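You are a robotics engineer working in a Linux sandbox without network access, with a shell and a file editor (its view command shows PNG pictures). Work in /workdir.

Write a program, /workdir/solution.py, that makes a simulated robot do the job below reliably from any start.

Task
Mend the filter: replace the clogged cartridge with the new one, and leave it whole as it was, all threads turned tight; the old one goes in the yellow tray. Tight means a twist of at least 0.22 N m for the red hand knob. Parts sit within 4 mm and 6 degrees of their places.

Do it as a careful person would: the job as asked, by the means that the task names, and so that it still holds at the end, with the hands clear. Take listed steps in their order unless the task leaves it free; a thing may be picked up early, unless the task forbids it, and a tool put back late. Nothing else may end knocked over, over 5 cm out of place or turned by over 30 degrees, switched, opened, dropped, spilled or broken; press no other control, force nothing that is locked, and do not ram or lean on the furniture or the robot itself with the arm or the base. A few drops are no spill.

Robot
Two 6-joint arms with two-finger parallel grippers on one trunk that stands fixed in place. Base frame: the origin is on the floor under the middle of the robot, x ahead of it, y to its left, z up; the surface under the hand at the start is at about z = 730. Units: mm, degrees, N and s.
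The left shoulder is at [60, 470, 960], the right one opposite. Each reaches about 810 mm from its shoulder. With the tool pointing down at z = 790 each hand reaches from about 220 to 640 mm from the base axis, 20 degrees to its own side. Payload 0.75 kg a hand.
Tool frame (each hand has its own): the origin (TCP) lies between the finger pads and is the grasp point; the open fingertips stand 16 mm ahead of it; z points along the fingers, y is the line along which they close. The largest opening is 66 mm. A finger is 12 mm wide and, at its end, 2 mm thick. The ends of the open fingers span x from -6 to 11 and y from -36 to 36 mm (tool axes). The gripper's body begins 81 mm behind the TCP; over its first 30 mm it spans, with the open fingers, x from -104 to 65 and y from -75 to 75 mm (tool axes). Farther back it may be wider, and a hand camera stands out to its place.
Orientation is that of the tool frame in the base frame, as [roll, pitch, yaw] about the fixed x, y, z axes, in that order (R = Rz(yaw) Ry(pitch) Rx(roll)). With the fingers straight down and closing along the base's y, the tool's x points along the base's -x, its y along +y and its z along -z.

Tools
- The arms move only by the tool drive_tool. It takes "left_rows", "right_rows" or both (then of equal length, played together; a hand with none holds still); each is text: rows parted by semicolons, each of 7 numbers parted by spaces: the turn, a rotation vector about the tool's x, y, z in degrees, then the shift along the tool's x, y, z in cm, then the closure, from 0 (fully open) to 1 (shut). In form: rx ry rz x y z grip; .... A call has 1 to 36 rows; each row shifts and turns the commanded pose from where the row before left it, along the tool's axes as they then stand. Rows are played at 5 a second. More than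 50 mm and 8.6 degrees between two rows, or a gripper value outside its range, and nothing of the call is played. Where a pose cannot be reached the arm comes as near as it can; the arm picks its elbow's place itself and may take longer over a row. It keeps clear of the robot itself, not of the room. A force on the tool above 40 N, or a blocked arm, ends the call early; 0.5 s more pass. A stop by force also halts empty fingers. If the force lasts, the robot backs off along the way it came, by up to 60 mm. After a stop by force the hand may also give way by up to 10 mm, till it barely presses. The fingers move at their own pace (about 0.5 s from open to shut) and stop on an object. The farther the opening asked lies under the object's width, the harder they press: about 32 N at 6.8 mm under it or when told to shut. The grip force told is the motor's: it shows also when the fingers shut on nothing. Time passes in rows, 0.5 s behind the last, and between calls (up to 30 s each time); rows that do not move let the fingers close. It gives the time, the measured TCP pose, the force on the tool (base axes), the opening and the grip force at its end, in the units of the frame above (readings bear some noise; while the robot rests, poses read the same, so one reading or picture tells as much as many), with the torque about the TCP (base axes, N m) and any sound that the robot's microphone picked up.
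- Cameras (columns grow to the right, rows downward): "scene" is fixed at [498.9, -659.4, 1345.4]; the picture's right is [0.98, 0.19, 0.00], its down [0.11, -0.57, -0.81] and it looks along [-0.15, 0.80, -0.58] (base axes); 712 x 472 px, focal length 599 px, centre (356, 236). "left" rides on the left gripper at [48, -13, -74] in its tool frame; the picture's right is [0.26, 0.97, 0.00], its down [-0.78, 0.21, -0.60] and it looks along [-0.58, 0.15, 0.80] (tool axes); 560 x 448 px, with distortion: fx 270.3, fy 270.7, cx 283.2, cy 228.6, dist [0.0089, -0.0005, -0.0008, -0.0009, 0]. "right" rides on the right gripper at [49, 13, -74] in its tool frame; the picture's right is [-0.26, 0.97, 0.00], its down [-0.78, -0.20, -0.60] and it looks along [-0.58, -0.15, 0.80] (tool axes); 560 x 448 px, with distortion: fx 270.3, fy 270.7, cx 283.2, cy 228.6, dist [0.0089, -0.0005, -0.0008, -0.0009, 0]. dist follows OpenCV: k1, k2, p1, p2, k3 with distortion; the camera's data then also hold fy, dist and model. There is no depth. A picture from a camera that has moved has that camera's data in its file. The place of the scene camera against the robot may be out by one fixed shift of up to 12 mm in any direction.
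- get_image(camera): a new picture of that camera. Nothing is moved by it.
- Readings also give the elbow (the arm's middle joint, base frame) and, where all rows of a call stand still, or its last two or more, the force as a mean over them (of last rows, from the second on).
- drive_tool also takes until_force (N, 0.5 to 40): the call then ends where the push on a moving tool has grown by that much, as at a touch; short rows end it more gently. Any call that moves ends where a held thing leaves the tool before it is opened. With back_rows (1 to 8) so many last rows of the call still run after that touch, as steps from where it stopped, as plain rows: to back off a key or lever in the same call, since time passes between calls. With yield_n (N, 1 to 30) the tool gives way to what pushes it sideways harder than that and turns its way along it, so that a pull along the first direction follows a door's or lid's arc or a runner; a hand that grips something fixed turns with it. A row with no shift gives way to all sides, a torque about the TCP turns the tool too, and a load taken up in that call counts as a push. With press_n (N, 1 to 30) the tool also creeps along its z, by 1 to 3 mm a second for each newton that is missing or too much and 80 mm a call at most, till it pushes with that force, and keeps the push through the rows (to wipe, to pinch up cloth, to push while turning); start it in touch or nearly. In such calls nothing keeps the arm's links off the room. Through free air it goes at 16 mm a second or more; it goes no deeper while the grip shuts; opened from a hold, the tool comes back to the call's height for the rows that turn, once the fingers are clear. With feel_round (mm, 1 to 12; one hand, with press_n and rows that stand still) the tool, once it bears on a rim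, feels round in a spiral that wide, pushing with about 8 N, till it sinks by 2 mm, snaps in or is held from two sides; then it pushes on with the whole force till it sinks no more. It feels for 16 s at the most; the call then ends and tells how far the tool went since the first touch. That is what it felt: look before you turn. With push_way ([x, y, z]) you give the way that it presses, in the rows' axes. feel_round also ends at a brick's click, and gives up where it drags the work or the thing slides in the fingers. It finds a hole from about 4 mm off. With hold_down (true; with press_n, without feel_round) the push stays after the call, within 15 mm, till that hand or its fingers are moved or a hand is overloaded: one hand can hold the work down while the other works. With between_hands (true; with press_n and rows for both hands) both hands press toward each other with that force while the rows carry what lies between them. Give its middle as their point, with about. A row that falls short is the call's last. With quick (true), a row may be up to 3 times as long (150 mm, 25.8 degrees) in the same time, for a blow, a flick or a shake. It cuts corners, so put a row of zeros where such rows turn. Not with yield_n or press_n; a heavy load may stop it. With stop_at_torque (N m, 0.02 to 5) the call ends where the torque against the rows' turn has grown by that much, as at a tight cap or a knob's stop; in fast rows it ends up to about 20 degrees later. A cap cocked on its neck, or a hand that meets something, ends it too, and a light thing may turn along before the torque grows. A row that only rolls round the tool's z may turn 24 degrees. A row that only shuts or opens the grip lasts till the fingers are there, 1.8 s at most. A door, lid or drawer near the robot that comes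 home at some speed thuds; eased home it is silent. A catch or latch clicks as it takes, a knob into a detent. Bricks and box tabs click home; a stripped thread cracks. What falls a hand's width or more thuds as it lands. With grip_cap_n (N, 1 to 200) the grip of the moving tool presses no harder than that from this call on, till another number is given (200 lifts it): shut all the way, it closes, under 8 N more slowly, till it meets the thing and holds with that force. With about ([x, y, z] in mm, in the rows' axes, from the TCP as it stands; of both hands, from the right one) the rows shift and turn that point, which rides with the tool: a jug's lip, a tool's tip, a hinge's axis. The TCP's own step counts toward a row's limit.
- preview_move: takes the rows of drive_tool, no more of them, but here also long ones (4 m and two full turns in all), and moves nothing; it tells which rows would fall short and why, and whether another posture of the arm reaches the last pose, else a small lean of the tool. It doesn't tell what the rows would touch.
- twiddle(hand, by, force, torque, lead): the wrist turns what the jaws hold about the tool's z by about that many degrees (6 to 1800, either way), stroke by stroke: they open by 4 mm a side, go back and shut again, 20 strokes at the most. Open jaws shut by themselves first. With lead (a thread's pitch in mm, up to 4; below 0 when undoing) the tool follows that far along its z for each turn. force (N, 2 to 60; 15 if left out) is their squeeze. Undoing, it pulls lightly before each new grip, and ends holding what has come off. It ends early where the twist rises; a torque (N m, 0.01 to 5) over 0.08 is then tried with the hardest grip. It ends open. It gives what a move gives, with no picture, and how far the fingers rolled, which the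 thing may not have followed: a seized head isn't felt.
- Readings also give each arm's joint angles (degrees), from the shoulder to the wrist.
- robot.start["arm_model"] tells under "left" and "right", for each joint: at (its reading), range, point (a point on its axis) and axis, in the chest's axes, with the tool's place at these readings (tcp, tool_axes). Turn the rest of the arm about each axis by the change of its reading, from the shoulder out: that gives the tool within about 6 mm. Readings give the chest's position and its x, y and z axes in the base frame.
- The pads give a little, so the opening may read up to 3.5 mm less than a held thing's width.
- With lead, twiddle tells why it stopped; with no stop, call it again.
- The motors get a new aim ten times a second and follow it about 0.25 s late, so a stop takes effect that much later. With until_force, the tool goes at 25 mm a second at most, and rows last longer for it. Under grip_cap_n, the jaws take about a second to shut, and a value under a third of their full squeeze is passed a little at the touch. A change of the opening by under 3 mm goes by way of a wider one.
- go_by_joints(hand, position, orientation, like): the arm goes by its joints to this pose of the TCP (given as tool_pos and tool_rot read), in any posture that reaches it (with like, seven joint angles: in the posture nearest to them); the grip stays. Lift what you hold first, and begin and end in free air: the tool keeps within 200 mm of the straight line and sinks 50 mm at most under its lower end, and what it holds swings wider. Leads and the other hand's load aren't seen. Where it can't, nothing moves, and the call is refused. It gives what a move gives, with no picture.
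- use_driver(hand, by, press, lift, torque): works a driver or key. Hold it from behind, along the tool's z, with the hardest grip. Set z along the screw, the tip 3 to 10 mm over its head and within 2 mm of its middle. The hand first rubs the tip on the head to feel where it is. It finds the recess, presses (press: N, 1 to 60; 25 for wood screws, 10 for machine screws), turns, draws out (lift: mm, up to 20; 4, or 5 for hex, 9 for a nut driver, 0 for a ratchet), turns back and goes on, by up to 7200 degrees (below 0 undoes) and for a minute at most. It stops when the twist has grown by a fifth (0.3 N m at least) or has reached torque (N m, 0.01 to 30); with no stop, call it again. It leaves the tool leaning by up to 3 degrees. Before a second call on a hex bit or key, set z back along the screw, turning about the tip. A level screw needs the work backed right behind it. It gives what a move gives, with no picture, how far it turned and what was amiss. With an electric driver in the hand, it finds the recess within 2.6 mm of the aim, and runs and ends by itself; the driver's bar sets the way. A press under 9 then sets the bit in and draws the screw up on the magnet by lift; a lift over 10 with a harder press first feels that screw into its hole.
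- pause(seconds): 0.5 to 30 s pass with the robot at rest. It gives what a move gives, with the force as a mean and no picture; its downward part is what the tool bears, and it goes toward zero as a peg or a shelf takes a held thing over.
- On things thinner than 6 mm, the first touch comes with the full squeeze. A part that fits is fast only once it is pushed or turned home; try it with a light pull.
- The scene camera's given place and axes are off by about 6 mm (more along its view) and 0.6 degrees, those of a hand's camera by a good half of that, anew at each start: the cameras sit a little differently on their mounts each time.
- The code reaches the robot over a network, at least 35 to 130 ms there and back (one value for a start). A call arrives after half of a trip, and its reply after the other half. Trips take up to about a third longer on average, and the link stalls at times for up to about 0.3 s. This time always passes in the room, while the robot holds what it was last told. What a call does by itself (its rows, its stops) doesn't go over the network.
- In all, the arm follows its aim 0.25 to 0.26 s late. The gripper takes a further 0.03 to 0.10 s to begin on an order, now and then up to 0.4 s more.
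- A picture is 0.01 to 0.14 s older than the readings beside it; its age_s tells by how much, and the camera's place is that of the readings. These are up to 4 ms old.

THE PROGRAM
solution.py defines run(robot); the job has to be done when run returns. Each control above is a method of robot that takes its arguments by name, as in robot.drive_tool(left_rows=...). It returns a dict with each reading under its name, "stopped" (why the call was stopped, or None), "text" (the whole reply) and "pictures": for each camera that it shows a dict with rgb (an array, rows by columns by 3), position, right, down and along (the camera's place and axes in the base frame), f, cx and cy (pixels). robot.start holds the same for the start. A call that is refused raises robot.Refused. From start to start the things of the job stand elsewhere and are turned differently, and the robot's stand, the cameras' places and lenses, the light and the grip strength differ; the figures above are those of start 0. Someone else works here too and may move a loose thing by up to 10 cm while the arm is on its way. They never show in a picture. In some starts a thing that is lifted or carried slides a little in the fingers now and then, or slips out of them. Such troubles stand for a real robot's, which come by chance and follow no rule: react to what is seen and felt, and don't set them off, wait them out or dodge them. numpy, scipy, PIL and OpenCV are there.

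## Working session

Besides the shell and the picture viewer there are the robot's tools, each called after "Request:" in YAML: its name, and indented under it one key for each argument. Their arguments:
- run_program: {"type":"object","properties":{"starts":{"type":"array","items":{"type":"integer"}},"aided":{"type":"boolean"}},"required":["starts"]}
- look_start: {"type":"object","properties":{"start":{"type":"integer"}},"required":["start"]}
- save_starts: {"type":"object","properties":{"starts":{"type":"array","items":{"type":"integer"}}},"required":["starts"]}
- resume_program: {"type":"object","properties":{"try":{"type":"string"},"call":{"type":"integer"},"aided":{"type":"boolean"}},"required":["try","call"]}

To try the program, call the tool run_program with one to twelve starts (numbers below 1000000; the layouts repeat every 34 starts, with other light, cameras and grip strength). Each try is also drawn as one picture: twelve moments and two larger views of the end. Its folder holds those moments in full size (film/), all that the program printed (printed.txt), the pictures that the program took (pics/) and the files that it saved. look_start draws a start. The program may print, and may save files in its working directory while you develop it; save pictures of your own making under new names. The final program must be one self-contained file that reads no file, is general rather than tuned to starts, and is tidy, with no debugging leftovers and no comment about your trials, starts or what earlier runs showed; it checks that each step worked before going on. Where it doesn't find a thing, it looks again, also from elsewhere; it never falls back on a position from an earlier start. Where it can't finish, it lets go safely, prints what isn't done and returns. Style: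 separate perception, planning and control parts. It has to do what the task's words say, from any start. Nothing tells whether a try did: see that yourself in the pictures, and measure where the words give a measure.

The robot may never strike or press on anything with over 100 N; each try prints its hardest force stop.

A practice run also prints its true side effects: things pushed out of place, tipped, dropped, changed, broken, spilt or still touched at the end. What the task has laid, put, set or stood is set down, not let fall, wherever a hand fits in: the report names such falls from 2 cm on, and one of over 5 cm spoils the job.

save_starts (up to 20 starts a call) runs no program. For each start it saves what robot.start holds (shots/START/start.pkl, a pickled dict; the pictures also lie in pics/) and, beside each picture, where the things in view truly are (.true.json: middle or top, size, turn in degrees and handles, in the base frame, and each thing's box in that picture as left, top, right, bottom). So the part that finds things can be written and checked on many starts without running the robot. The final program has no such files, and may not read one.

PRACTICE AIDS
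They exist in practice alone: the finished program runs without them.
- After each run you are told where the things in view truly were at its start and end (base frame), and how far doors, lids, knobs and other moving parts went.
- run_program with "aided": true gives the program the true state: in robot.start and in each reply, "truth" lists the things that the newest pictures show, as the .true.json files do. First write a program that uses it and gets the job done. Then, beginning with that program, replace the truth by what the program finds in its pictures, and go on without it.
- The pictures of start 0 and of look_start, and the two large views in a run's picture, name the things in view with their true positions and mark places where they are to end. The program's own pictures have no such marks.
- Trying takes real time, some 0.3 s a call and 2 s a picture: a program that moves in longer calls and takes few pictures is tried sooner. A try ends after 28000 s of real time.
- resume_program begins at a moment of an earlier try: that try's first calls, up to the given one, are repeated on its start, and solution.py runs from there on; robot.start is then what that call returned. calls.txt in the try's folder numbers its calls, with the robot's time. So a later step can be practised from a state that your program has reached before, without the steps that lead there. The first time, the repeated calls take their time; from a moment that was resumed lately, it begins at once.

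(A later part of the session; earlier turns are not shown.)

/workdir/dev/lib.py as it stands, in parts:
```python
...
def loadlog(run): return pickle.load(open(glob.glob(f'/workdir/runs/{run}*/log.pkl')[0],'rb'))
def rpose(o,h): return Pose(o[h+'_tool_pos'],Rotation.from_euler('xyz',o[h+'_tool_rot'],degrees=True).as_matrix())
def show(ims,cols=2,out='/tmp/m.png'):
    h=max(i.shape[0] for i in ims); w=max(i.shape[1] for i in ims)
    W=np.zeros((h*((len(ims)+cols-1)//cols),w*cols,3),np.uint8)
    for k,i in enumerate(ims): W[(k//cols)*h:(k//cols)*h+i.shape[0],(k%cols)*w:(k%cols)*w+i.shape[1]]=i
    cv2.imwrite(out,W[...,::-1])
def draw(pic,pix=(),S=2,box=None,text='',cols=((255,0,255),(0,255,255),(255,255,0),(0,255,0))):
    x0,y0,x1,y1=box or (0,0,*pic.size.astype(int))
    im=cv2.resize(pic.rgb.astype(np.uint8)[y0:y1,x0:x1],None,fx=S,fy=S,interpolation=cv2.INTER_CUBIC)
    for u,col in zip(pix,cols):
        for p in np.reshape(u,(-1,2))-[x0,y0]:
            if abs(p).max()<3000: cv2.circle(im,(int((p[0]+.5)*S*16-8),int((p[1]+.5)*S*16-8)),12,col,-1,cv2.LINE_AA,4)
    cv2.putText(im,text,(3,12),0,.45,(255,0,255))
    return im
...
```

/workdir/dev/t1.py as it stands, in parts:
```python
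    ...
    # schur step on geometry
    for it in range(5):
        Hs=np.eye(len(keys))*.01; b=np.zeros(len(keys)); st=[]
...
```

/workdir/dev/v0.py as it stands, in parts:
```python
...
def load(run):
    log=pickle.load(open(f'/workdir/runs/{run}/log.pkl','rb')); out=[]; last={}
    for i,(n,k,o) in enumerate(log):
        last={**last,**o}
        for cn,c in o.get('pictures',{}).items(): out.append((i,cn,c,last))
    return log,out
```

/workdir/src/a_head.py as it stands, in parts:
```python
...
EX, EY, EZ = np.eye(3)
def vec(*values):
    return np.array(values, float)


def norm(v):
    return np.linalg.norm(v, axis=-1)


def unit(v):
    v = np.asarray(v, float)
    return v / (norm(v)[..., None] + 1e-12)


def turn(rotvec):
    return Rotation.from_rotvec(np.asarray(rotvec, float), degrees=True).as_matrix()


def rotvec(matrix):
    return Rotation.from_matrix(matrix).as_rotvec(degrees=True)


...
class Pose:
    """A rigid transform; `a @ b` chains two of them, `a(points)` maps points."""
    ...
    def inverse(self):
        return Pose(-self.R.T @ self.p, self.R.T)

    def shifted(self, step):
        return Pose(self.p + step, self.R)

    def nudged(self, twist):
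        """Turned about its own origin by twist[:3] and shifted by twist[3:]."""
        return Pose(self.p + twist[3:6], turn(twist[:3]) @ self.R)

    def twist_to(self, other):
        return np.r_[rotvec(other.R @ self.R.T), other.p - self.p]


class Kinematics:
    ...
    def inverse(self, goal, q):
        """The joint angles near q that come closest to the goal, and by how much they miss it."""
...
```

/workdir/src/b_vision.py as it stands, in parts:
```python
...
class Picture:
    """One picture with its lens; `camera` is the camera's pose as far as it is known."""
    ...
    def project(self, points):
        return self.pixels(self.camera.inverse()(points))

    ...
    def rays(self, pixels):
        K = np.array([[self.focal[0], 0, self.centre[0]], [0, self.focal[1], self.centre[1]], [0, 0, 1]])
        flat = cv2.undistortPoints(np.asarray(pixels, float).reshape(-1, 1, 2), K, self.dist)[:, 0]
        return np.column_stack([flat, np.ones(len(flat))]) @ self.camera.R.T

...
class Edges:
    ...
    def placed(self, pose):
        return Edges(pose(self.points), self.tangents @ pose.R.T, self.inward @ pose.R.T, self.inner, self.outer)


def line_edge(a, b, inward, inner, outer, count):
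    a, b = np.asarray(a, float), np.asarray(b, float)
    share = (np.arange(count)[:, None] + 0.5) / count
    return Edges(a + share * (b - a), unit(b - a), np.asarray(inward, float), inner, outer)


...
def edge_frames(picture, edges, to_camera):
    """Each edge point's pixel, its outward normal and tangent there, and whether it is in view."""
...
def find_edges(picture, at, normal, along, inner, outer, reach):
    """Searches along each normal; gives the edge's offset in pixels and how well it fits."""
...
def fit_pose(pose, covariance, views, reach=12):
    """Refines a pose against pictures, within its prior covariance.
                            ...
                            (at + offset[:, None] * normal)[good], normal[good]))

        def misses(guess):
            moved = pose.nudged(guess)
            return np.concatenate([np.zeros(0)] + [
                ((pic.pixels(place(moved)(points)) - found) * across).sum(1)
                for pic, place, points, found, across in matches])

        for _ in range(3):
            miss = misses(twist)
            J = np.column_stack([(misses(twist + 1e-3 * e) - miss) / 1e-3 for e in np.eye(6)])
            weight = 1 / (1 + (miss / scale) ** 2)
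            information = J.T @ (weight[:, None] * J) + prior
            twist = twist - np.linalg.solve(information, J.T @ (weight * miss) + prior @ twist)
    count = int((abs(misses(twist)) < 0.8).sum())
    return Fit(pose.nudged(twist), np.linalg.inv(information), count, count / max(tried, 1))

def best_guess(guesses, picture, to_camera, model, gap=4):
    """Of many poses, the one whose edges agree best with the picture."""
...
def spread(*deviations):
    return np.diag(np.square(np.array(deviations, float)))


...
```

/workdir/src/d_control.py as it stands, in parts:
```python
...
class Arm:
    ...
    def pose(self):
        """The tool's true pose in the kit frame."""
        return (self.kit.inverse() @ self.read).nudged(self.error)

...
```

View /tmp/m.png

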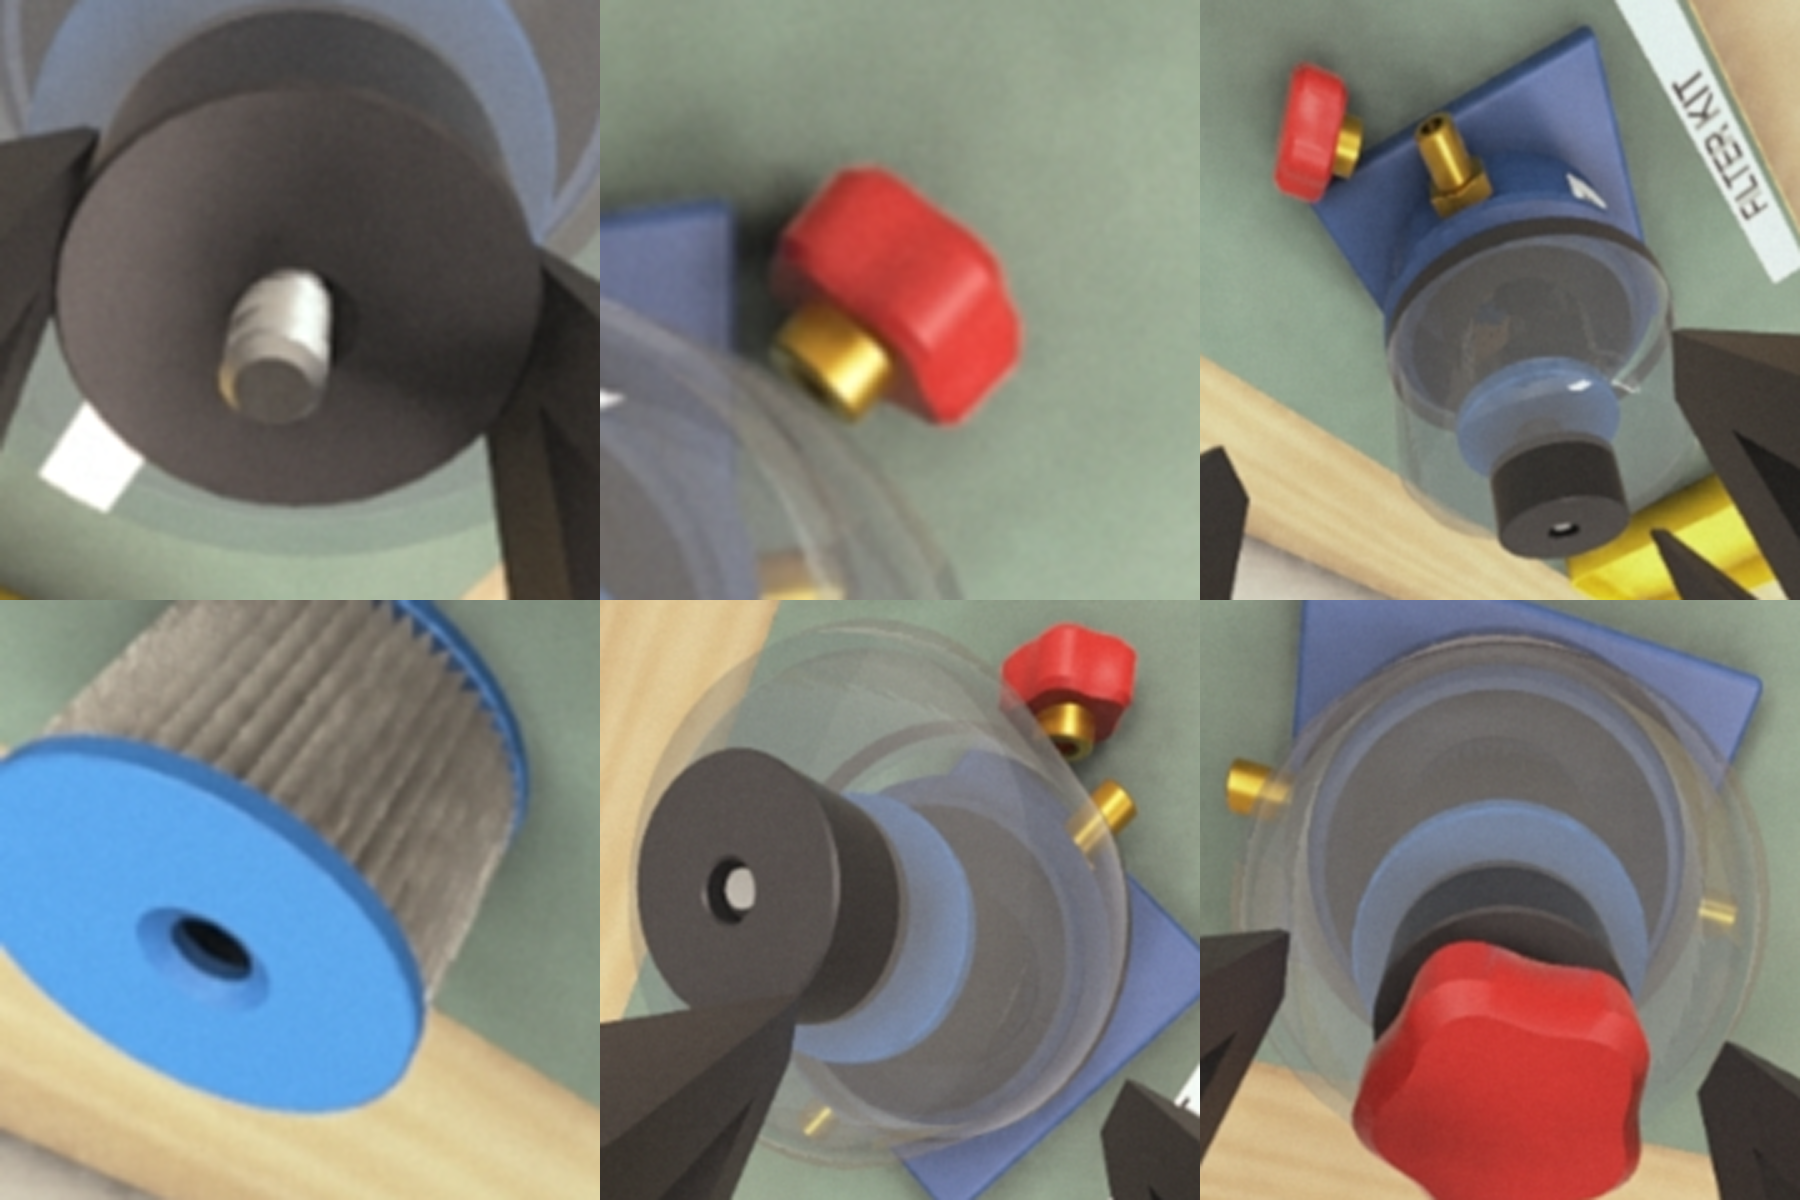

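```bash
cd /workdir; cat > /tmp/z.py <<'E'
exec(open('/workdir/dev/lib.py').read())
log=loadlog('007')
for i,(n,k,o) in enumerate(log):
    if o.get('truth') and (i<3 or i>190):
        print(i,[(t['name'],t.get('centre'),t['yaw'],t.get('tilt')) for t in o['truth'] if 'centre' in t])
ims=[]
for s,h in ((0,'left'),(5,'right')):
    st=pickle.load(open(f'shots/{s}/start.pkl','rb'))
    p=Picture(st['pictures'][h]); 
    m=rpose(st,h).inverse()@p.told; print(m.p,m.R)
    p.rgb=255*(p.rgb/255)**0.6
    p.camera=m
    pts=np.array([[x,y,16] for x in (-6,0,6,11) for y in (-36,-33,33,36)])
    ims.append(draw(p,[p.project(pts)],S=2,box=(0,110,560,448)))
show(ims,1)
E
python3 /tmp/z.py
```

```text
0 [('new cartridge', [470.0, -54.0, 784.0], -153.0, 0), ('filter hood', [420.0, 150.0, 834.0], -90.0, 0), ('red hand knob', [420.0, 150.0, 885.0], -90.0, 0), ('clogged cartridge', [420.0, 150.0, 804.0], -90.0, 0), ('yellow tray', [420.0, 395.0, 757.0], -90.0, 0), ('dust filter pot', [420.0, 150.0, 813.0], -90.0, 0), ('filter kit board', [410.0, 150.0, 736.0], -90.0, 0)]
1 [('new cartridge', [470.0, -54.0, 784.0], -153.0, 0), ('filter hood', [420.0, 150.0, 834.0], -90.0, 0), ('red hand knob', [420.0, 150.0, 885.0], -90.0, 0), ('clogged cartridge', [420.0, 150.0, 804.0], -90.0, 0), ('yellow tray', [420.0, 395.0, 757.0], -90.0, 0), ('dust filter pot', [420.0, 150.0, 813.0], -90.0, 0), ('filter kit board', [410.0, 150.0, 736.0], -90.0, 0)]
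2 [('new cartridge', [470.0, -54.0, 784.0], -153.0, 0), ('filter hood', [420.0, 150.0, 834.0], -90.0, 0), ('red hand knob', [420.0, 150.0, 885.0], -90.0, 0), ('clogged cartridge', [420.0, 150.0, 804.0], -90.0, 0), ('dust filter pot', [420.0, 150.0, 813.0], -90.0, 0), ('filter kit board', [410.0, 150.0, 736.0], -90.0, 0), ('yellow tray', [420.0, 395.0, 757.0], -90.0, 0)]
191 [('new cartridge', [470.0, -54.0, 784.0], -153.0, 0), ('filter hood', [391.0, 116.0, 848.0], -142.0, 7), ('red hand knob', [404.0, 35.0, 760.0], 26.0, 90), ('clogged cartridge', [392.0, 119.0, 804.0], -107.0, 0), ('dust filter pot', [391.0, 119.0, 813.0], -106.0, 0), ('filter kit board', [410.0, 150.0, 736.0], -90.0, 0), ('yellow tray', [420.0, 395.0, 757.0], -90.0, 0)]
192 [('new cartridge', [470.0, -54.0, 784.0], -153.0, 0), ('filter hood', [391.0, 116.0, 848.0], -142.0, 7), ('red hand knob', [404.0, 35.0, 760.0], 26.0, 90), ('clogged cartridge', [392.0, 119.0, 804.0], -107.0, 0), ('dust filter pot', [391.0, 119.0, 813.0], -106.0, 0), ('filter kit board', [410.0, 150.0, 736.0], -90.0, 0), ('yellow tray', [420.0, 395.0, 757.0], -90.0, 0)]
193 [('new cartridge', [470.0, -54.0, 784.0], -153.0, 0), ('filter hood', [389.0, 117.0, 848.0], 167.0, 7), ('red hand knob', [404.0, 35.0, 760.0], 26.0, 90), ('clogged cartridge', [392.0, 119.0, 804.0], -107.0, 0), ('dust filter pot', [392.0, 119.0, 813.0], -106.0, 0), ('filter kit board', [410.0, 150.0, 736.0], -90.0, 0), ('yellow tray', [420.0, 395.0, 757.0], -90.0, 0)]
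194 [('new cartridge', [470.0, -54.0, 784.0], -153.0, 0), ('filter hood', [389.0, 117.0, 848.0], 167.0, 7), ('red hand knob', [404.0, 35.0, 760.0], 26.0, 90), ('clogged cartridge', [392.0, 119.0, 804.0], -107.0, 0), ('dust filter pot', [392.0, 119.0, 813.0], -106.0, 0), ('filter kit board', [410.0, 150.0, 736.0], -90.0, 0), ('yellow tray', [420.0, 395.0, 757.0], -90.0, 0)]
195 [('new cartridge', [470.0, -54.0, 784.0], -153.0, 0), ('filter hood', [389.0, 117.0, 848.0], 167.0, 7), ('red hand knob', [404.0, 35.0, 760.0], 26.0, 90), ('clogged cartridge', [392.0, 119.0, 804.0], -107.0, 0), ('dust filter pot', [392.0, 119.0, 813.0], -106.0, 0), ('filter kit board', [410.0, 150.0, 736.0], -90.0, 0), ('yellow tray', [420.0, 395.0, 757.0], -90.0, 0)]
196 [('new cartridge', [470.0, -54.0, 784.0], -153.0, 0), ('filter hood', [389.0, 117.0, 848.0], 167.0, 7), ('red hand knob', [404.0, 35.0, 760.0], 26.0, 90), ('clogged cartridge', [392.0, 119.0, 804.0], -107.0, 0), ('dust filter pot', [392.0, 119.0, 813.0], -106.0, 0), ('filter kit board', [410.0, 150.0, 736.0], -90.0, 0), ('yellow tray', [420.0, 395.0, 757.0], -90.0, 0)]
197 [('new cartridge', [470.0, -54.0, 784.0], -153.0, 0), ('filter hood', [389.0, 117.0, 848.0], 167.0, 7), ('red hand knob', [404.0, 35.0, 760.0], 26.0, 90), ('clogged cartridge', [392.0, 119.0, 804.0], -107.0, 0), ('dust filter pot', [392.0, 119.0, 813.0], -106.0, 0), ('filter kit board', [410.0, 150.0, 736.0], -90.0, 0), ('yellow tray', [420.0, 395.0, 757.0], -90.0, 0)]
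[ 48.3  -13.17 -74.53] [[ 0.26 -0.78 -0.58]
 [ 0.97  0.21  0.15]
 [-0.   -0.6   0.8 ]]
[ 48.82  12.1  -74.11] [[-0.26 -0.78 -0.58]
 [ 0.97 -0.21 -0.15]
 [-0.   -0.6   0.8 ]]
```

View /tmp/m.png

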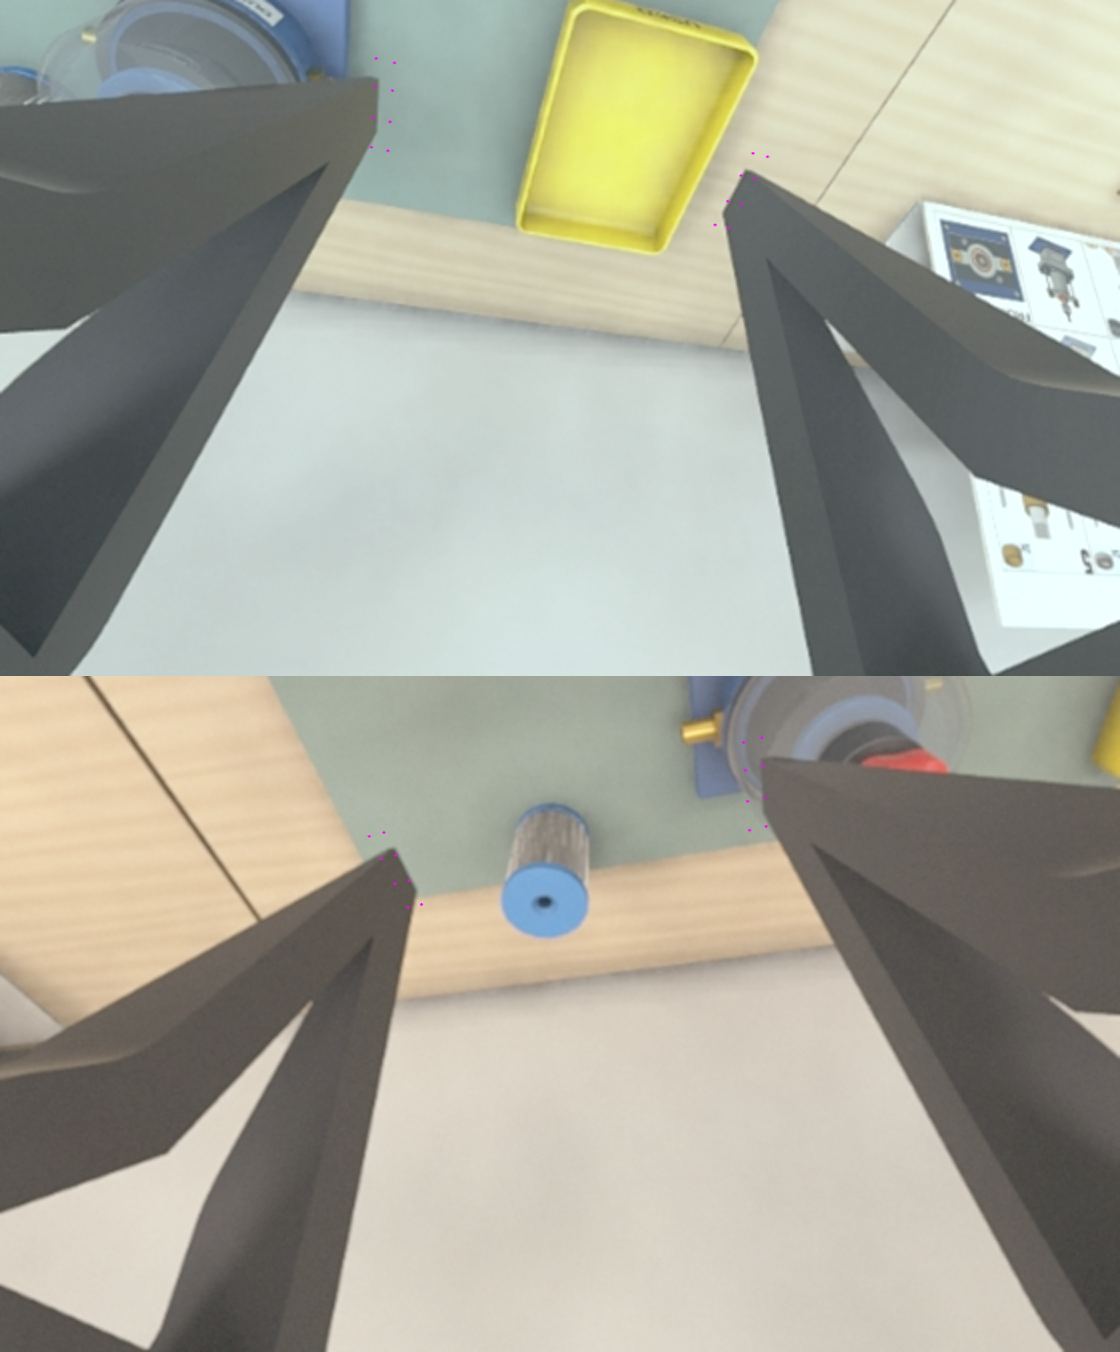

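```bash
cd /workdir; cat > dev/fingers.py <<'E'
exec(open('/workdir/dev/lib.py').read())
from scipy.optimize import least_squares
import os
S=sorted(int(s) for s in os.listdir('shots'))
pics=[]
for s in S:
    st=pickle.load(open(f'shots/{s}/start.pkl','rb'))
    for h in ('left','right'):
        p=Picture(st['pictures'][h]); p.mount=rpose(st,h).inverse()@p.told; p.camera=p.mount; p.tag=(s,h); p.w=st[h+'_width']; pics.append(p)
for h in ('left','right'):
    M=np.array([np.r_[p.mount.p,rotvec(p.mount.R@pics[h=='right'].mount.R.T),p.focal,p.centre,p.w] for p in pics if p.tag[1]==h]); print(h,M.mean(0),M.std(0))
p=pics[0]
def bp(px,y):
    r=p.rays([px])[0]; return p.camera.p+r*(y-p.camera.p[1])/r[1]
for px,y in (((189,149),-33),((188.5,176),-33),((70,400),-33),((100,156),-35),((373,195),33),((361.5,216.5),33),((406.5,445),33),((460,243),35)): print(px,bp(px,y))
E
python3 dev/fingers.py
```

```text
left [ 48.57 -12.92 -74.43   0.08   0.03   0.04 270.3  270.7  282.7  228.1   66.  ] [0.42 0.37 0.28 0.05 0.05 0.05 0.   0.   0.   0.   0.06]
right [ 48.61  12.8  -74.23   0.07   0.08   0.04 270.3  270.7  282.7  228.1   66.  ] [0.39 0.36 0.14 0.05 0.06 0.05 0.   0.   0.   0.   0.06]
(189, 149) [ 11.85 -33.     6.36]
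(188.5, 176) [  1.87 -33.     7.76]
(70, 400) [ -5.16 -33.   -56.51]
(100, 156) [ 26.64 -35.   -36.32]
(373, 195) [ 7.78 33.   14.8 ]
(361.5, 216.5) [-2.39 33.   14.86]
(406.5, 445) [-17.31  33.   -54.77]
(460, 243) [ 21.04  35.   -28.18]
```

```bash
cd /workdir; cat >> dev/fingers.py <<'E'
# parameters: tip z, tip x lo, tip x hi, slope of far edge dx/dz, near edge: x0, y0, dx/dz, dy/dz
def lines(P):
    zt,xl,sl,xh,yh,sx,sy=P
    out=[]
    for s in (-1,1):
        out.append((vec(xl+1,33*s,zt),vec(xh-1,33*s,zt),-EZ,10))
        out.append((vec(xl+sl*2,33*s,zt-2),vec(xl+sl*55,33*s,zt-55),EX,24))
        out.append((vec(xh+sx*3,(yh+sy*3)*s,zt-3),vec(xh+sx*30,(yh+sy*30)*s,zt-30),-EX,20))
    return out
def model(P):
    e=None
    for a,b,i,n in lines(P):
        l=line_edge(a,b,i,'black',None,n); e=l if e is None else e+l
    return e
P=vec(12,-1,-.16,9.5,35,.33,0)
cov=spread(.3,.3,.3,3,3,3)
for it in range(4):
    E=model(P); ids=np.concatenate([[k]*l[3] for k,l in enumerate(lines(P))]); obs=[]
    for p in pics:
        g=p.mount
        if it==0 or True:
            g=best_guess([p.mount.shifted(vec(a,b,c)) for a in range(-6,7,2) for b in range(-6,7,2) for c in range(-6,7,2)],p,Pose.inverse,lambda e:E,gap=4)
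        f=fit_pose(g,cov,[(p,Pose.inverse,lambda e:E)],8); p.f=f
        at,n,al,sh=edge_frames(p,E,f.pose.inverse()); off,sc=find_edges(p,at,n,al,E.inner,E.outer,8 if it<2 else 3)
        ok=sh&(sc>.3); q=(at+off[:,None]*n)[ok]
        p.camera=Pose(); obs.append((unit(p.rays(q)),ids[ok]))
    T0=np.array([p.mount.twist_to(p.f.pose) for p in pics])
    def res(x):
        P=x[:7]; T=x[7:].reshape(-1,6); L=lines(P); A=np.array([l[0] for l in L]); B=np.array([l[1] for l in L]); out=[]
        for p,t,(r,i) in zip(pics,T,obs):
            c=p.mount.nudged(t); n=unit(np.cross(A-c.p,B-c.p))@c.R
            out.append((n[i]*r).sum(1)*270/.4); out.append(t/[.25,.25,.25,2,2,2]*.7)
        return np.concatenate(out)
    from scipy.sparse import lil_matrix
    x0=np.r_[P,T0.ravel()]; sp=lil_matrix((len(res(x0)),len(x0))); k=0
    for j,(r,i) in enumerate(obs):
        m=len(r)+6; sp[k:k+m,:7]=1; sp[k:k+m,7+6*j:13+6*j]=1; k+=m
    s=least_squares(res,x0,jac_sparsity=sp,loss='soft_l1',max_nfev=40,x_scale='jac'); P=s.x[:7]; T=s.x[7:].reshape(-1,6)
    print(it,np.round(P,3).tolist(),'med',np.median(abs(s.fun))*.4,'counts',np.percentile([p.f.count for p in pics],[0,10,50]))
    for h in (0,1): print('  ',T[h::2].mean(0),T[h::2].std(0),np.percentile(norm(T[h::2,3:]),[0,25,50,75,100]))
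for p,t in zip(pics,T):
    if p.tag[0] in (33,0): print(p.tag,t)
ims=[]
for p in pics[:2]+pics[66:68]:
    p.camera=p.f.pose; p.rgb=255*(p.rgb/255)**0.6; ims.append(draw(p,[p.project(model(P).points)],S=2,box=(60,110,500,448)))
show(ims,2)
E
time python3 dev/fingers.py
```

```text
left [ 48.57 -12.92 -74.43   0.08   0.03   0.04 270.3  270.7  282.7  228.1   66.  ] [0.42 0.37 0.28 0.05 0.05 0.05 0.   0.   0.   0.   0.06]
right [ 48.61  12.8  -74.23   0.07   0.08   0.04 270.3  270.7  282.7  228.1   66.  ] [0.39 0.36 0.14 0.05 0.06 0.05 0.   0.   0.   0.   0.06]
(189, 149) [ 11.85 -33.     6.36]
(188.5, 176) [  1.87 -33.     7.76]
(70, 400) [ -5.16 -33.   -56.51]
(100, 156) [ 26.64 -35.   -36.32]
(373, 195) [ 7.78 33.   14.8 ]
(361.5, 216.5) [-2.39 33.   14.86]
(406.5, 445) [-17.31  33.   -54.77]
(460, 243) [ 21.04  35.   -28.18]
0 [14.804, -0.689, -0.167, 9.133, 34.768, 0.26, 0.238] med 0.08928707215143383 counts [37. 53. 70.]
   [ 1.77 -0.06  0.63  0.53  3.72 -0.23] [0.51 0.66 0.59 2.54 1.78 3.78] [ 2.08  4.4   5.62  7.28 10.99]
   [-1.6  -0.01 -0.7  -0.31 -4.21  0.4 ] [0.41 0.45 0.72 2.66 1.78 3.64] [ 2.24  4.69  5.92  7.14 11.94]
1 [15.649, -0.895, -0.166, 9.018, 34.652, 0.266, 0.218] med 0.08947756109436072 counts [28. 62. 80.]
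   [ 1.86  0.01  0.55  0.58  3.39 -0.48] [0.42 0.5  0.36 2.36 1.58 3.27] [1.69 4.   5.08 6.62 8.98]
   [-1.64 -0.03 -0.55 -0.23 -3.81  0.51] [0.4  0.48 0.56 2.71 1.62 3.86] [ 1.87  4.25  5.33  6.99 13.89]
2 [15.669, -1.108, -0.165, 9.005, 34.051, 0.262, 0.228] med 0.07944793512569437 counts [27.  59.1 81. ]
   [ 1.85  0.    0.62  0.32  3.56 -0.16] [0.4  0.47 0.37 2.32 1.46 3.1 ] [1.85 3.84 4.85 6.41 8.88]
   [-1.56 -0.13 -0.51 -0.36 -3.67  0.6 ] [0.67 0.85 0.73 2.56 2.1  4.07] [ 1.81  4.16  5.33  7.04 17.08]
3 [15.421, -1.22, -0.165, 8.953, 33.846, 0.261, 0.234] med 0.07959927238614023 counts [25.  59.2 82. ]
   [ 1.84 -0.    0.64  0.17  3.62 -0.25] [0.4  0.46 0.44 2.25 1.48 3.05] [1.75 3.91 4.86 6.45 9.04]
   [-1.59 -0.12 -0.64 -0.4  -3.82  0.41] [0.44 0.74 0.53 2.38 2.14 3.23] [1.77 4.06 5.34 6.74 9.88]
(0, 'left') [ 1.75 -0.17  0.61  0.23  4.95  2.02]
(0, 'right') [-1.66 -0.25 -0.24 -0.98 -2.49 -1.64]
(33, 'left') [ 2.36  0.08  0.6   0.59  1.74 -1.79]
(33, 'right') [-1.44 -0.21 -0.27 -1.36 -5.62 -0.92]
real	0m17.320s
user	0m17.039s
sys	0m0.479s
```

View /tmp/m.png

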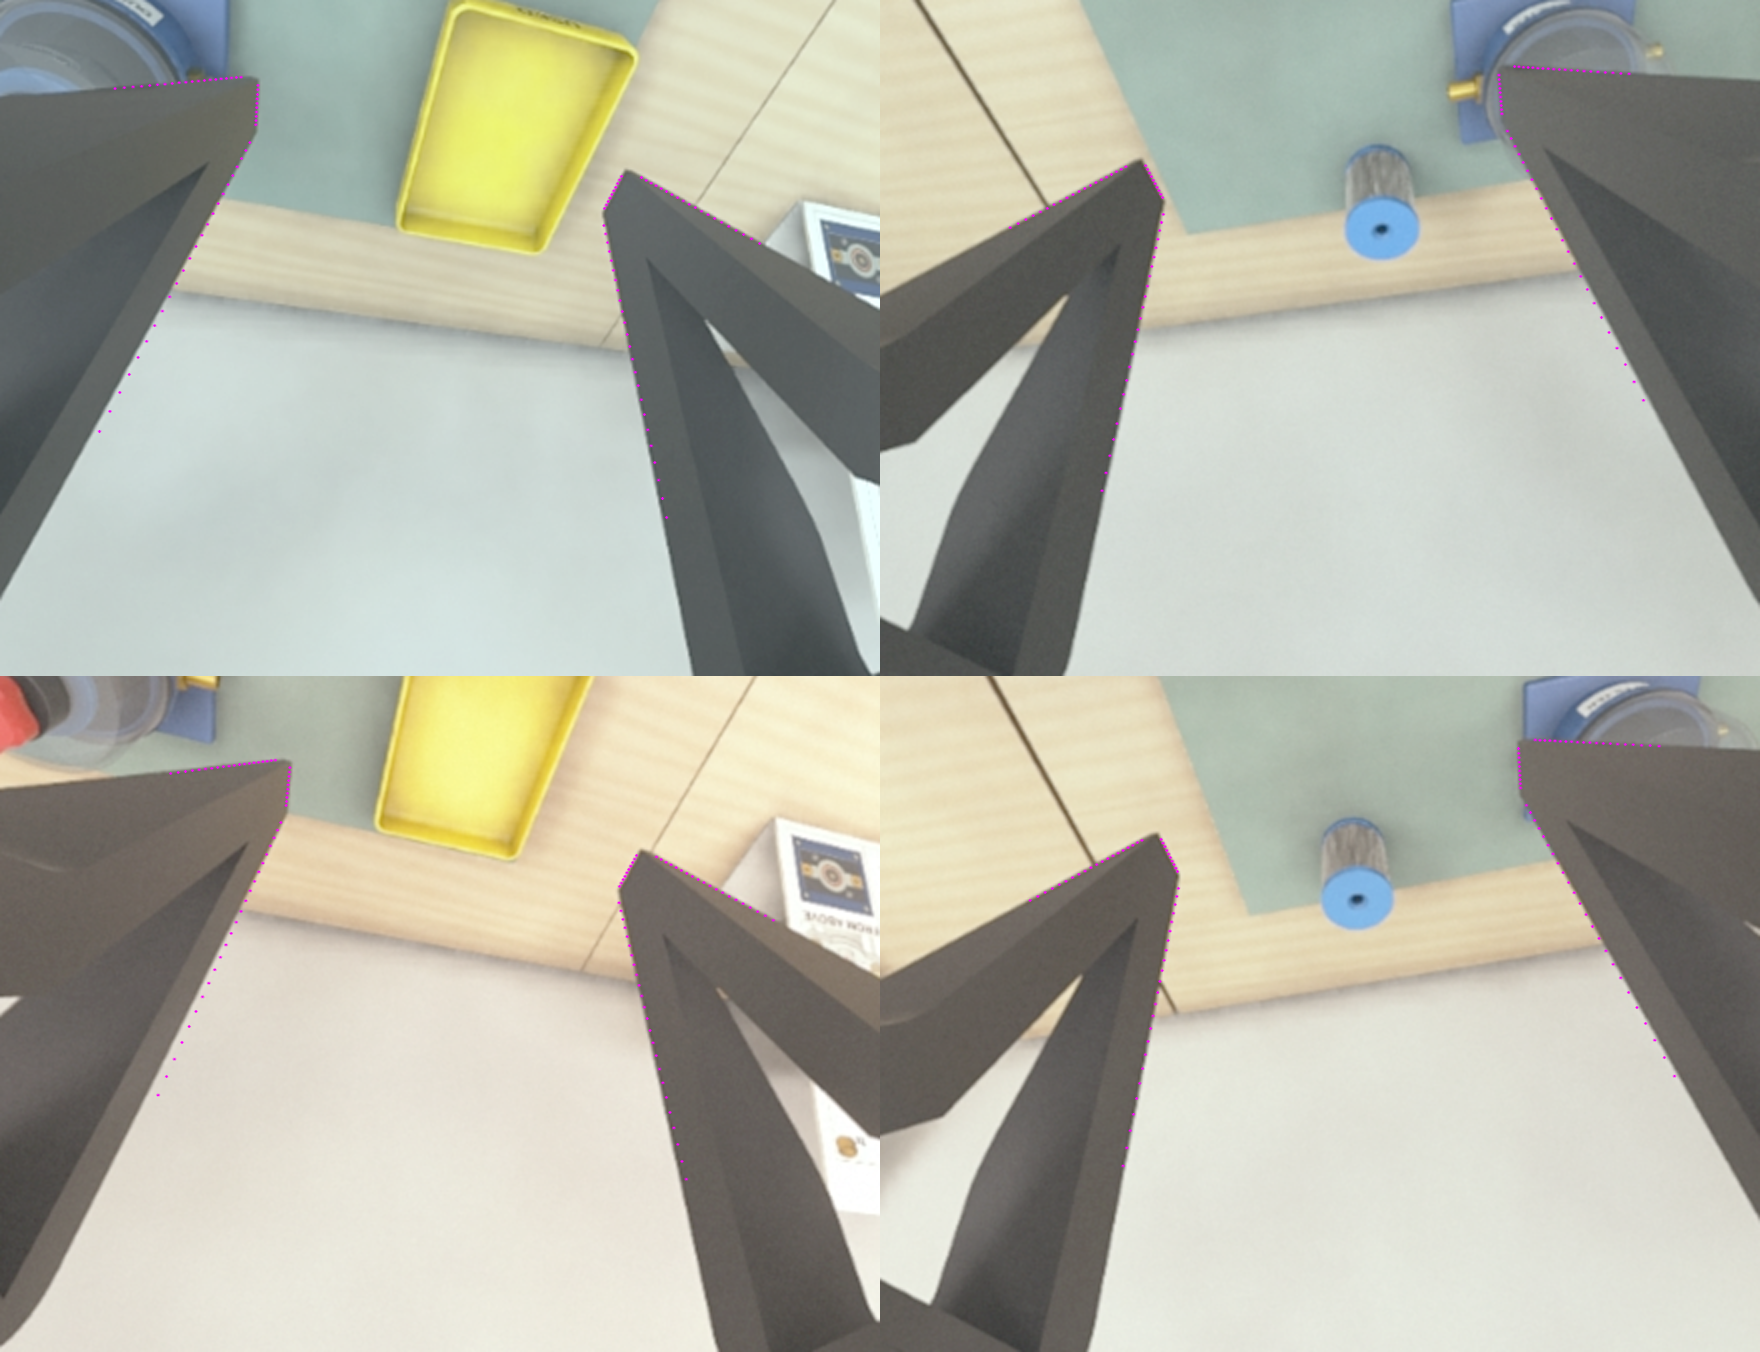

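```bash
cd /workdir; python3 - <<'E'
s=open('dev/fingers.py').read()
s=s.replace("zt,xl,sl,xh,yh,sx,sy=P","zt,xl,sl,xh,yh,sx,sy,yl,syl,yt,dz=P")
s=s.replace("vec(xl+1,33*s,zt),vec(xh-1,33*s,zt)","vec(xl+1,yt*s,zt),vec(xh-1,yt*s,zt+dz)")
s=s.replace("vec(xl+sl*2,33*s,zt-2),vec(xl+sl*55,33*s,zt-55)","vec(xl+sl*2,(yl+syl*2)*s,zt-2),vec(xl+sl*55,(yl+syl*55)*s,zt-55)")
s=s.replace("P=vec(12,-1,-.16,9.5,35,.33,0)","P=vec(12,-1,-.16,9.5,35,.33,0,33,.03,33,0)")
s=s.replace("x[:7]","x[:11]").replace("x[7:]","x[11:]").replace(":7]=1",":11]=1").replace("7+6*j:13+6*j","11+6*j:17+6*j")
s=s.replace("range(4):","range(5):").replace("off,sc=find_edges(p,at,n,al,E.inner,E.outer,8 if it<2 else 3)","off,sc=find_edges(p,at,n,al,E.inner,E.outer,12 if it<3 else 3)")
open('dev/fingers.py','w').write(s)
E
time python3 dev/fingers.py | tail -19
```

```text
0 [10.264, 1.226, -0.405, 8.222, 45.534, 0.082, 0.819, 31.972, 0.123, 31.209, 0.059] med 0.16175403561639656 counts [40.  59.1 71. ]
   [-0.04  0.17  0.48  0.98  0.99  0.31] [0.95 1.35 0.75 3.11 2.6  3.77] [ 1.56  3.4   4.73  6.57 11.72]
   [-0.16  0.67 -0.51 -0.52 -1.97  0.19] [1.51 1.53 1.06 3.35 3.23 3.93] [ 1.13  3.11  4.82  7.25 14.71]
1 [12.128, 0.447, -0.349, 9.778, 35.961, 0.218, 0.38, 32.215, 0.094, 32.015, 0.332] med 0.07450955777218715 counts [52.  73.1 90. ]
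   [ 0.08 -0.   -0.03  0.52  0.31 -0.17] [0.22 0.24 0.35 2.86 2.03 3.42] [ 0.37  2.93  4.26  6.22 11.21]
   [ 0.03  0.01  0.1  -0.14 -0.49 -0.16] [0.3  0.2  0.58 3.06 2.3  3.27] [0.4  2.54 3.7  6.28 9.82]
2 [11.9, 0.766, -0.355, 9.598, 37.151, 0.223, 0.369, 32.04, 0.096, 31.791, 0.036] med 0.09977428550935502 counts [ 61. 101. 105.]
   [-0.   -0.03 -0.05  0.69  0.14 -0.13] [0.34 0.33 0.43 2.91 2.09 3.52] [ 0.73  3.2   4.35  6.29 11.18]
   [ 0.04  0.09 -0.01 -0.25 -0.83  0.39] [0.42 0.39 0.55 3.22 2.05 3.38] [ 0.48  2.48  3.72  6.31 13.12]
3 [10.546, 1.621, -0.352, 10.704, 33.827, 0.212, 0.4, 31.233, 0.096, 31.264, -0.016] med 0.05396260420718918 counts [ 41.  100.1 105. ]
   [ 0.08 -0.   -0.12  0.26  0.36 -0.27] [0.23 0.22 0.21 2.81 1.91 3.27] [ 0.79  2.85  3.88  5.4  10.62]
   [ 0.02  0.02  0.02 -0.5  -0.94  0.29] [0.21 0.21 0.4  2.81 2.23 3.07] [0.62 2.42 3.58 6.33 9.22]
4 [10.399, 1.773, -0.352, 10.824, 33.655, 0.212, 0.4, 31.151, 0.096, 31.209, -0.024] med 0.05452585827886047 counts [ 39. 101. 105.]
   [ 0.09 -0.   -0.1   0.23  0.48 -0.12] [0.23 0.23 0.29 2.74 1.95 3.  ] [0.77 2.85 3.88 5.39 7.54]
   [ 0.02  0.03  0.03 -0.47 -0.97  0.26] [0.21 0.21 0.4  2.79 2.09 3.12] [0.64 2.51 3.57 6.3  9.19]
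(0, 'left') [ 0.18 -0.21  0.02  0.28  2.42  2.38]
(0, 'right') [ 0.15 -0.16  0.38 -1.16  0.45 -1.14]
(33, 'left') [ 0.19 -0.01 -0.21  0.48 -1.86 -0.83]
(33, 'right') [-0.1  -0.12  0.16 -1.4  -3.47 -0.73]
real	0m25.030s
user	0m34.144s
sys	0m0.500s
```

```bash
cd /workdir; python3 - <<'E'
s=open('dev/fingers.py').read()
s=s.replace("zt,xl,sl,xh,yh,sx,sy,yl,syl,yt,dz=P","zt,xl,sl,xh,yh,sx,sy,yl,syl,yt,dz=P; yt=33; dz=0")
s=s.replace("P=vec(12,-1,-.16,9.5,35,.33,0,33,.03,33,0)","P=vec(15.3,-1,-.352,8.6,35.5,.212,.4,33,.096,33,0)")
s=s.replace("range(5):","range(3):").replace("12 if it<3 else 3","3")
s+='''
log=loadlog('006'); st=log[0][2]; last=st; ims=[]; mounts={}
for i,(n,k,o) in enumerate(log[:26]):
    if n=='drive_tool': last=o
    if n=='get_image' and k['camera']!='scene':
        h=k['camera']; p=Picture(o['pictures'][h]); w=last[h+'_width']; m=rpose(last,h).inverse()@p.told
        if w>65:
            g=best_guess([m.shifted(vec(a,b,c)) for a in range(-6,7,2) for b in range(-6,7,2) for c in range(-6,7,2)],p,Pose.inverse,lambda e:model(P))
            mounts[h]=fit_pose(g,cov,[(p,Pose.inverse,lambda e:model(P))],8).pose; print(h,m.twist_to(mounts[h]))
        m=mounts[h]; E=model(P); out=[]
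        for s in (-1,1):
            F=E[E.points[:,1]*s>0].placed(Pose((0,-33*s,-16)))
            tc=lambda q:m.inverse()@q
            g=best_guess([Pose((0,s*w/2+a,16+b),turn((c,0,0))) for a in (-1,0,1) for b in range(-4,12,1) for c in range(-20,21,2)],p,tc,lambda e:F)
            f=fit_pose(g,spread(10,.01,.01,.01,3,5),[(p,tc,lambda e:F)],8); out.append((f.pose.p,rotvec(f.pose.R)[0].round(1),f.count))
        print(i,h,w,out)
'''
open('dev/fingers.py','w').write(s)
E
time python3 dev/fingers.py | tail -26
```

```text
1 [14.946, -0.771, -0.35, 8.801, 35.464, 0.211, 0.402, 32.918, 0.095, 33.0, 0.0] med 0.05640663214123598 counts [ 43. 100. 105.]
   [ 0.12  0.   -0.03  0.26  0.02 -0.14] [0.25 0.23 0.43 2.87 2.23 3.02] [0.92 2.89 4.33 5.7  8.36]
   [ 0.02  0.01  0.07 -0.52 -0.38  0.32] [0.22 0.22 0.49 3.24 2.03 3.75] [ 0.35  2.42  3.32  6.1  16.98]
2 [14.947, -0.742, -0.35, 8.832, 35.47, 0.211, 0.402, 32.919, 0.095, 33.0, 0.0] med 0.0562309022725481 counts [ 43. 100. 105.]
   [ 0.12  0.   -0.03  0.29  0.02 -0.14] [0.25 0.23 0.43 2.87 2.23 3.02] [0.91 2.89 4.33 5.69 8.38]
   [ 0.02  0.01  0.07 -0.49 -0.38  0.32] [0.22 0.22 0.48 3.24 2.03 3.74] [ 0.33  2.43  3.35  6.09 16.92]
(0, 'left') [ 0.2  -0.19  0.04  0.41  1.85  2.18]
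(0, 'right') [ 0.13 -0.17  0.38 -1.07  1.14 -1.51]
(33, 'left') [ 0.21 -0.01 -0.21  0.67 -2.69 -1.18]
(33, 'right') [-0.12 -0.13  0.17 -1.31 -2.94 -1.08]
right [ 0.1   0.08 -0.96 -4.16 -7.15  6.62]
2 right 66.1 [(array([ -0.  , -33.16,  16.4 ]), np.float64(0.2), 48), (array([-0.  , 32.79, 15.77]), np.float64(0.4), 41)]
4 right 49.9 [(array([ -0.  , -25.93,  16.65]), np.float64(0.2), 51), (array([ 0.  , 24.17, 15.9 ]), np.float64(0.5), 43)]
6 right 35.1 [(array([ -0.  , -19.07,  16.9 ]), np.float64(0.2), 53), (array([ 0.  , 16.11, 16.15]), np.float64(0.6), 43)]
8 right 20.0 [(array([  0.  , -11.58,  15.34]), np.float64(-4.6), 22), (array([ 0.  ,  8.03, 16.56]), np.float64(0.8), 41)]
10 right 0.0 [(array([-0.  , -4.09, 14.91]), np.float64(-0.1), 42), (array([ 0.  , -2.73, 24.94]), np.float64(-12.1), 13)]
right [ 0.1   0.06 -0.98 -3.84 -7.02  6.61]
12 right 66.1 [(array([ -0.  , -33.12,  16.39]), np.float64(0.1), 48), (array([-0.  , 32.77, 15.82]), np.float64(0.4), 42)]
left [ 0.16 -0.01 -0.15  0.8  -2.85 -1.35]
14 left 66.1 [(array([  0.  , -32.99,  16.01]), np.float64(-0.0), 54), (array([ 0.  , 33.01, 16.  ]), np.float64(-0.0), 54)]
16 left 49.9 [(array([  0.  , -24.73,  14.48]), np.float64(-3.4), 26), (array([-0.  , 24.98, 15.96]), np.float64(0.1), 54)]
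18 left 35.1 [(array([ -0.  , -19.11,  13.9 ]), np.float64(-0.2), 41), (array([-0.  , 17.47, 15.9 ]), np.float64(0.2), 54)]
20 left 20.0 [(array([  0.  , -10.06,  15.71]), np.float64(-0.4), 39), (array([-0.  ,  9.95, 15.83]), np.float64(0.3), 54)]
22 left 0.0 [(array([ 0.  ,  3.16, 18.01]), np.float64(-1.3), 15), (array([-0.  ,  1.75,  1.06]), np.float64(-16.3), 23)]
left [-0.1   0.01  0.84 -1.27  0.57  5.35]
24 left 66.1 [(array([  0.  , -32.74,  15.74]), np.float64(-0.6), 42), (array([-0.  , 33.09, 16.26]), np.float64(-0.1), 51)]
real	0m16.511s
user	0m25.571s
sys	0m0.455s
```

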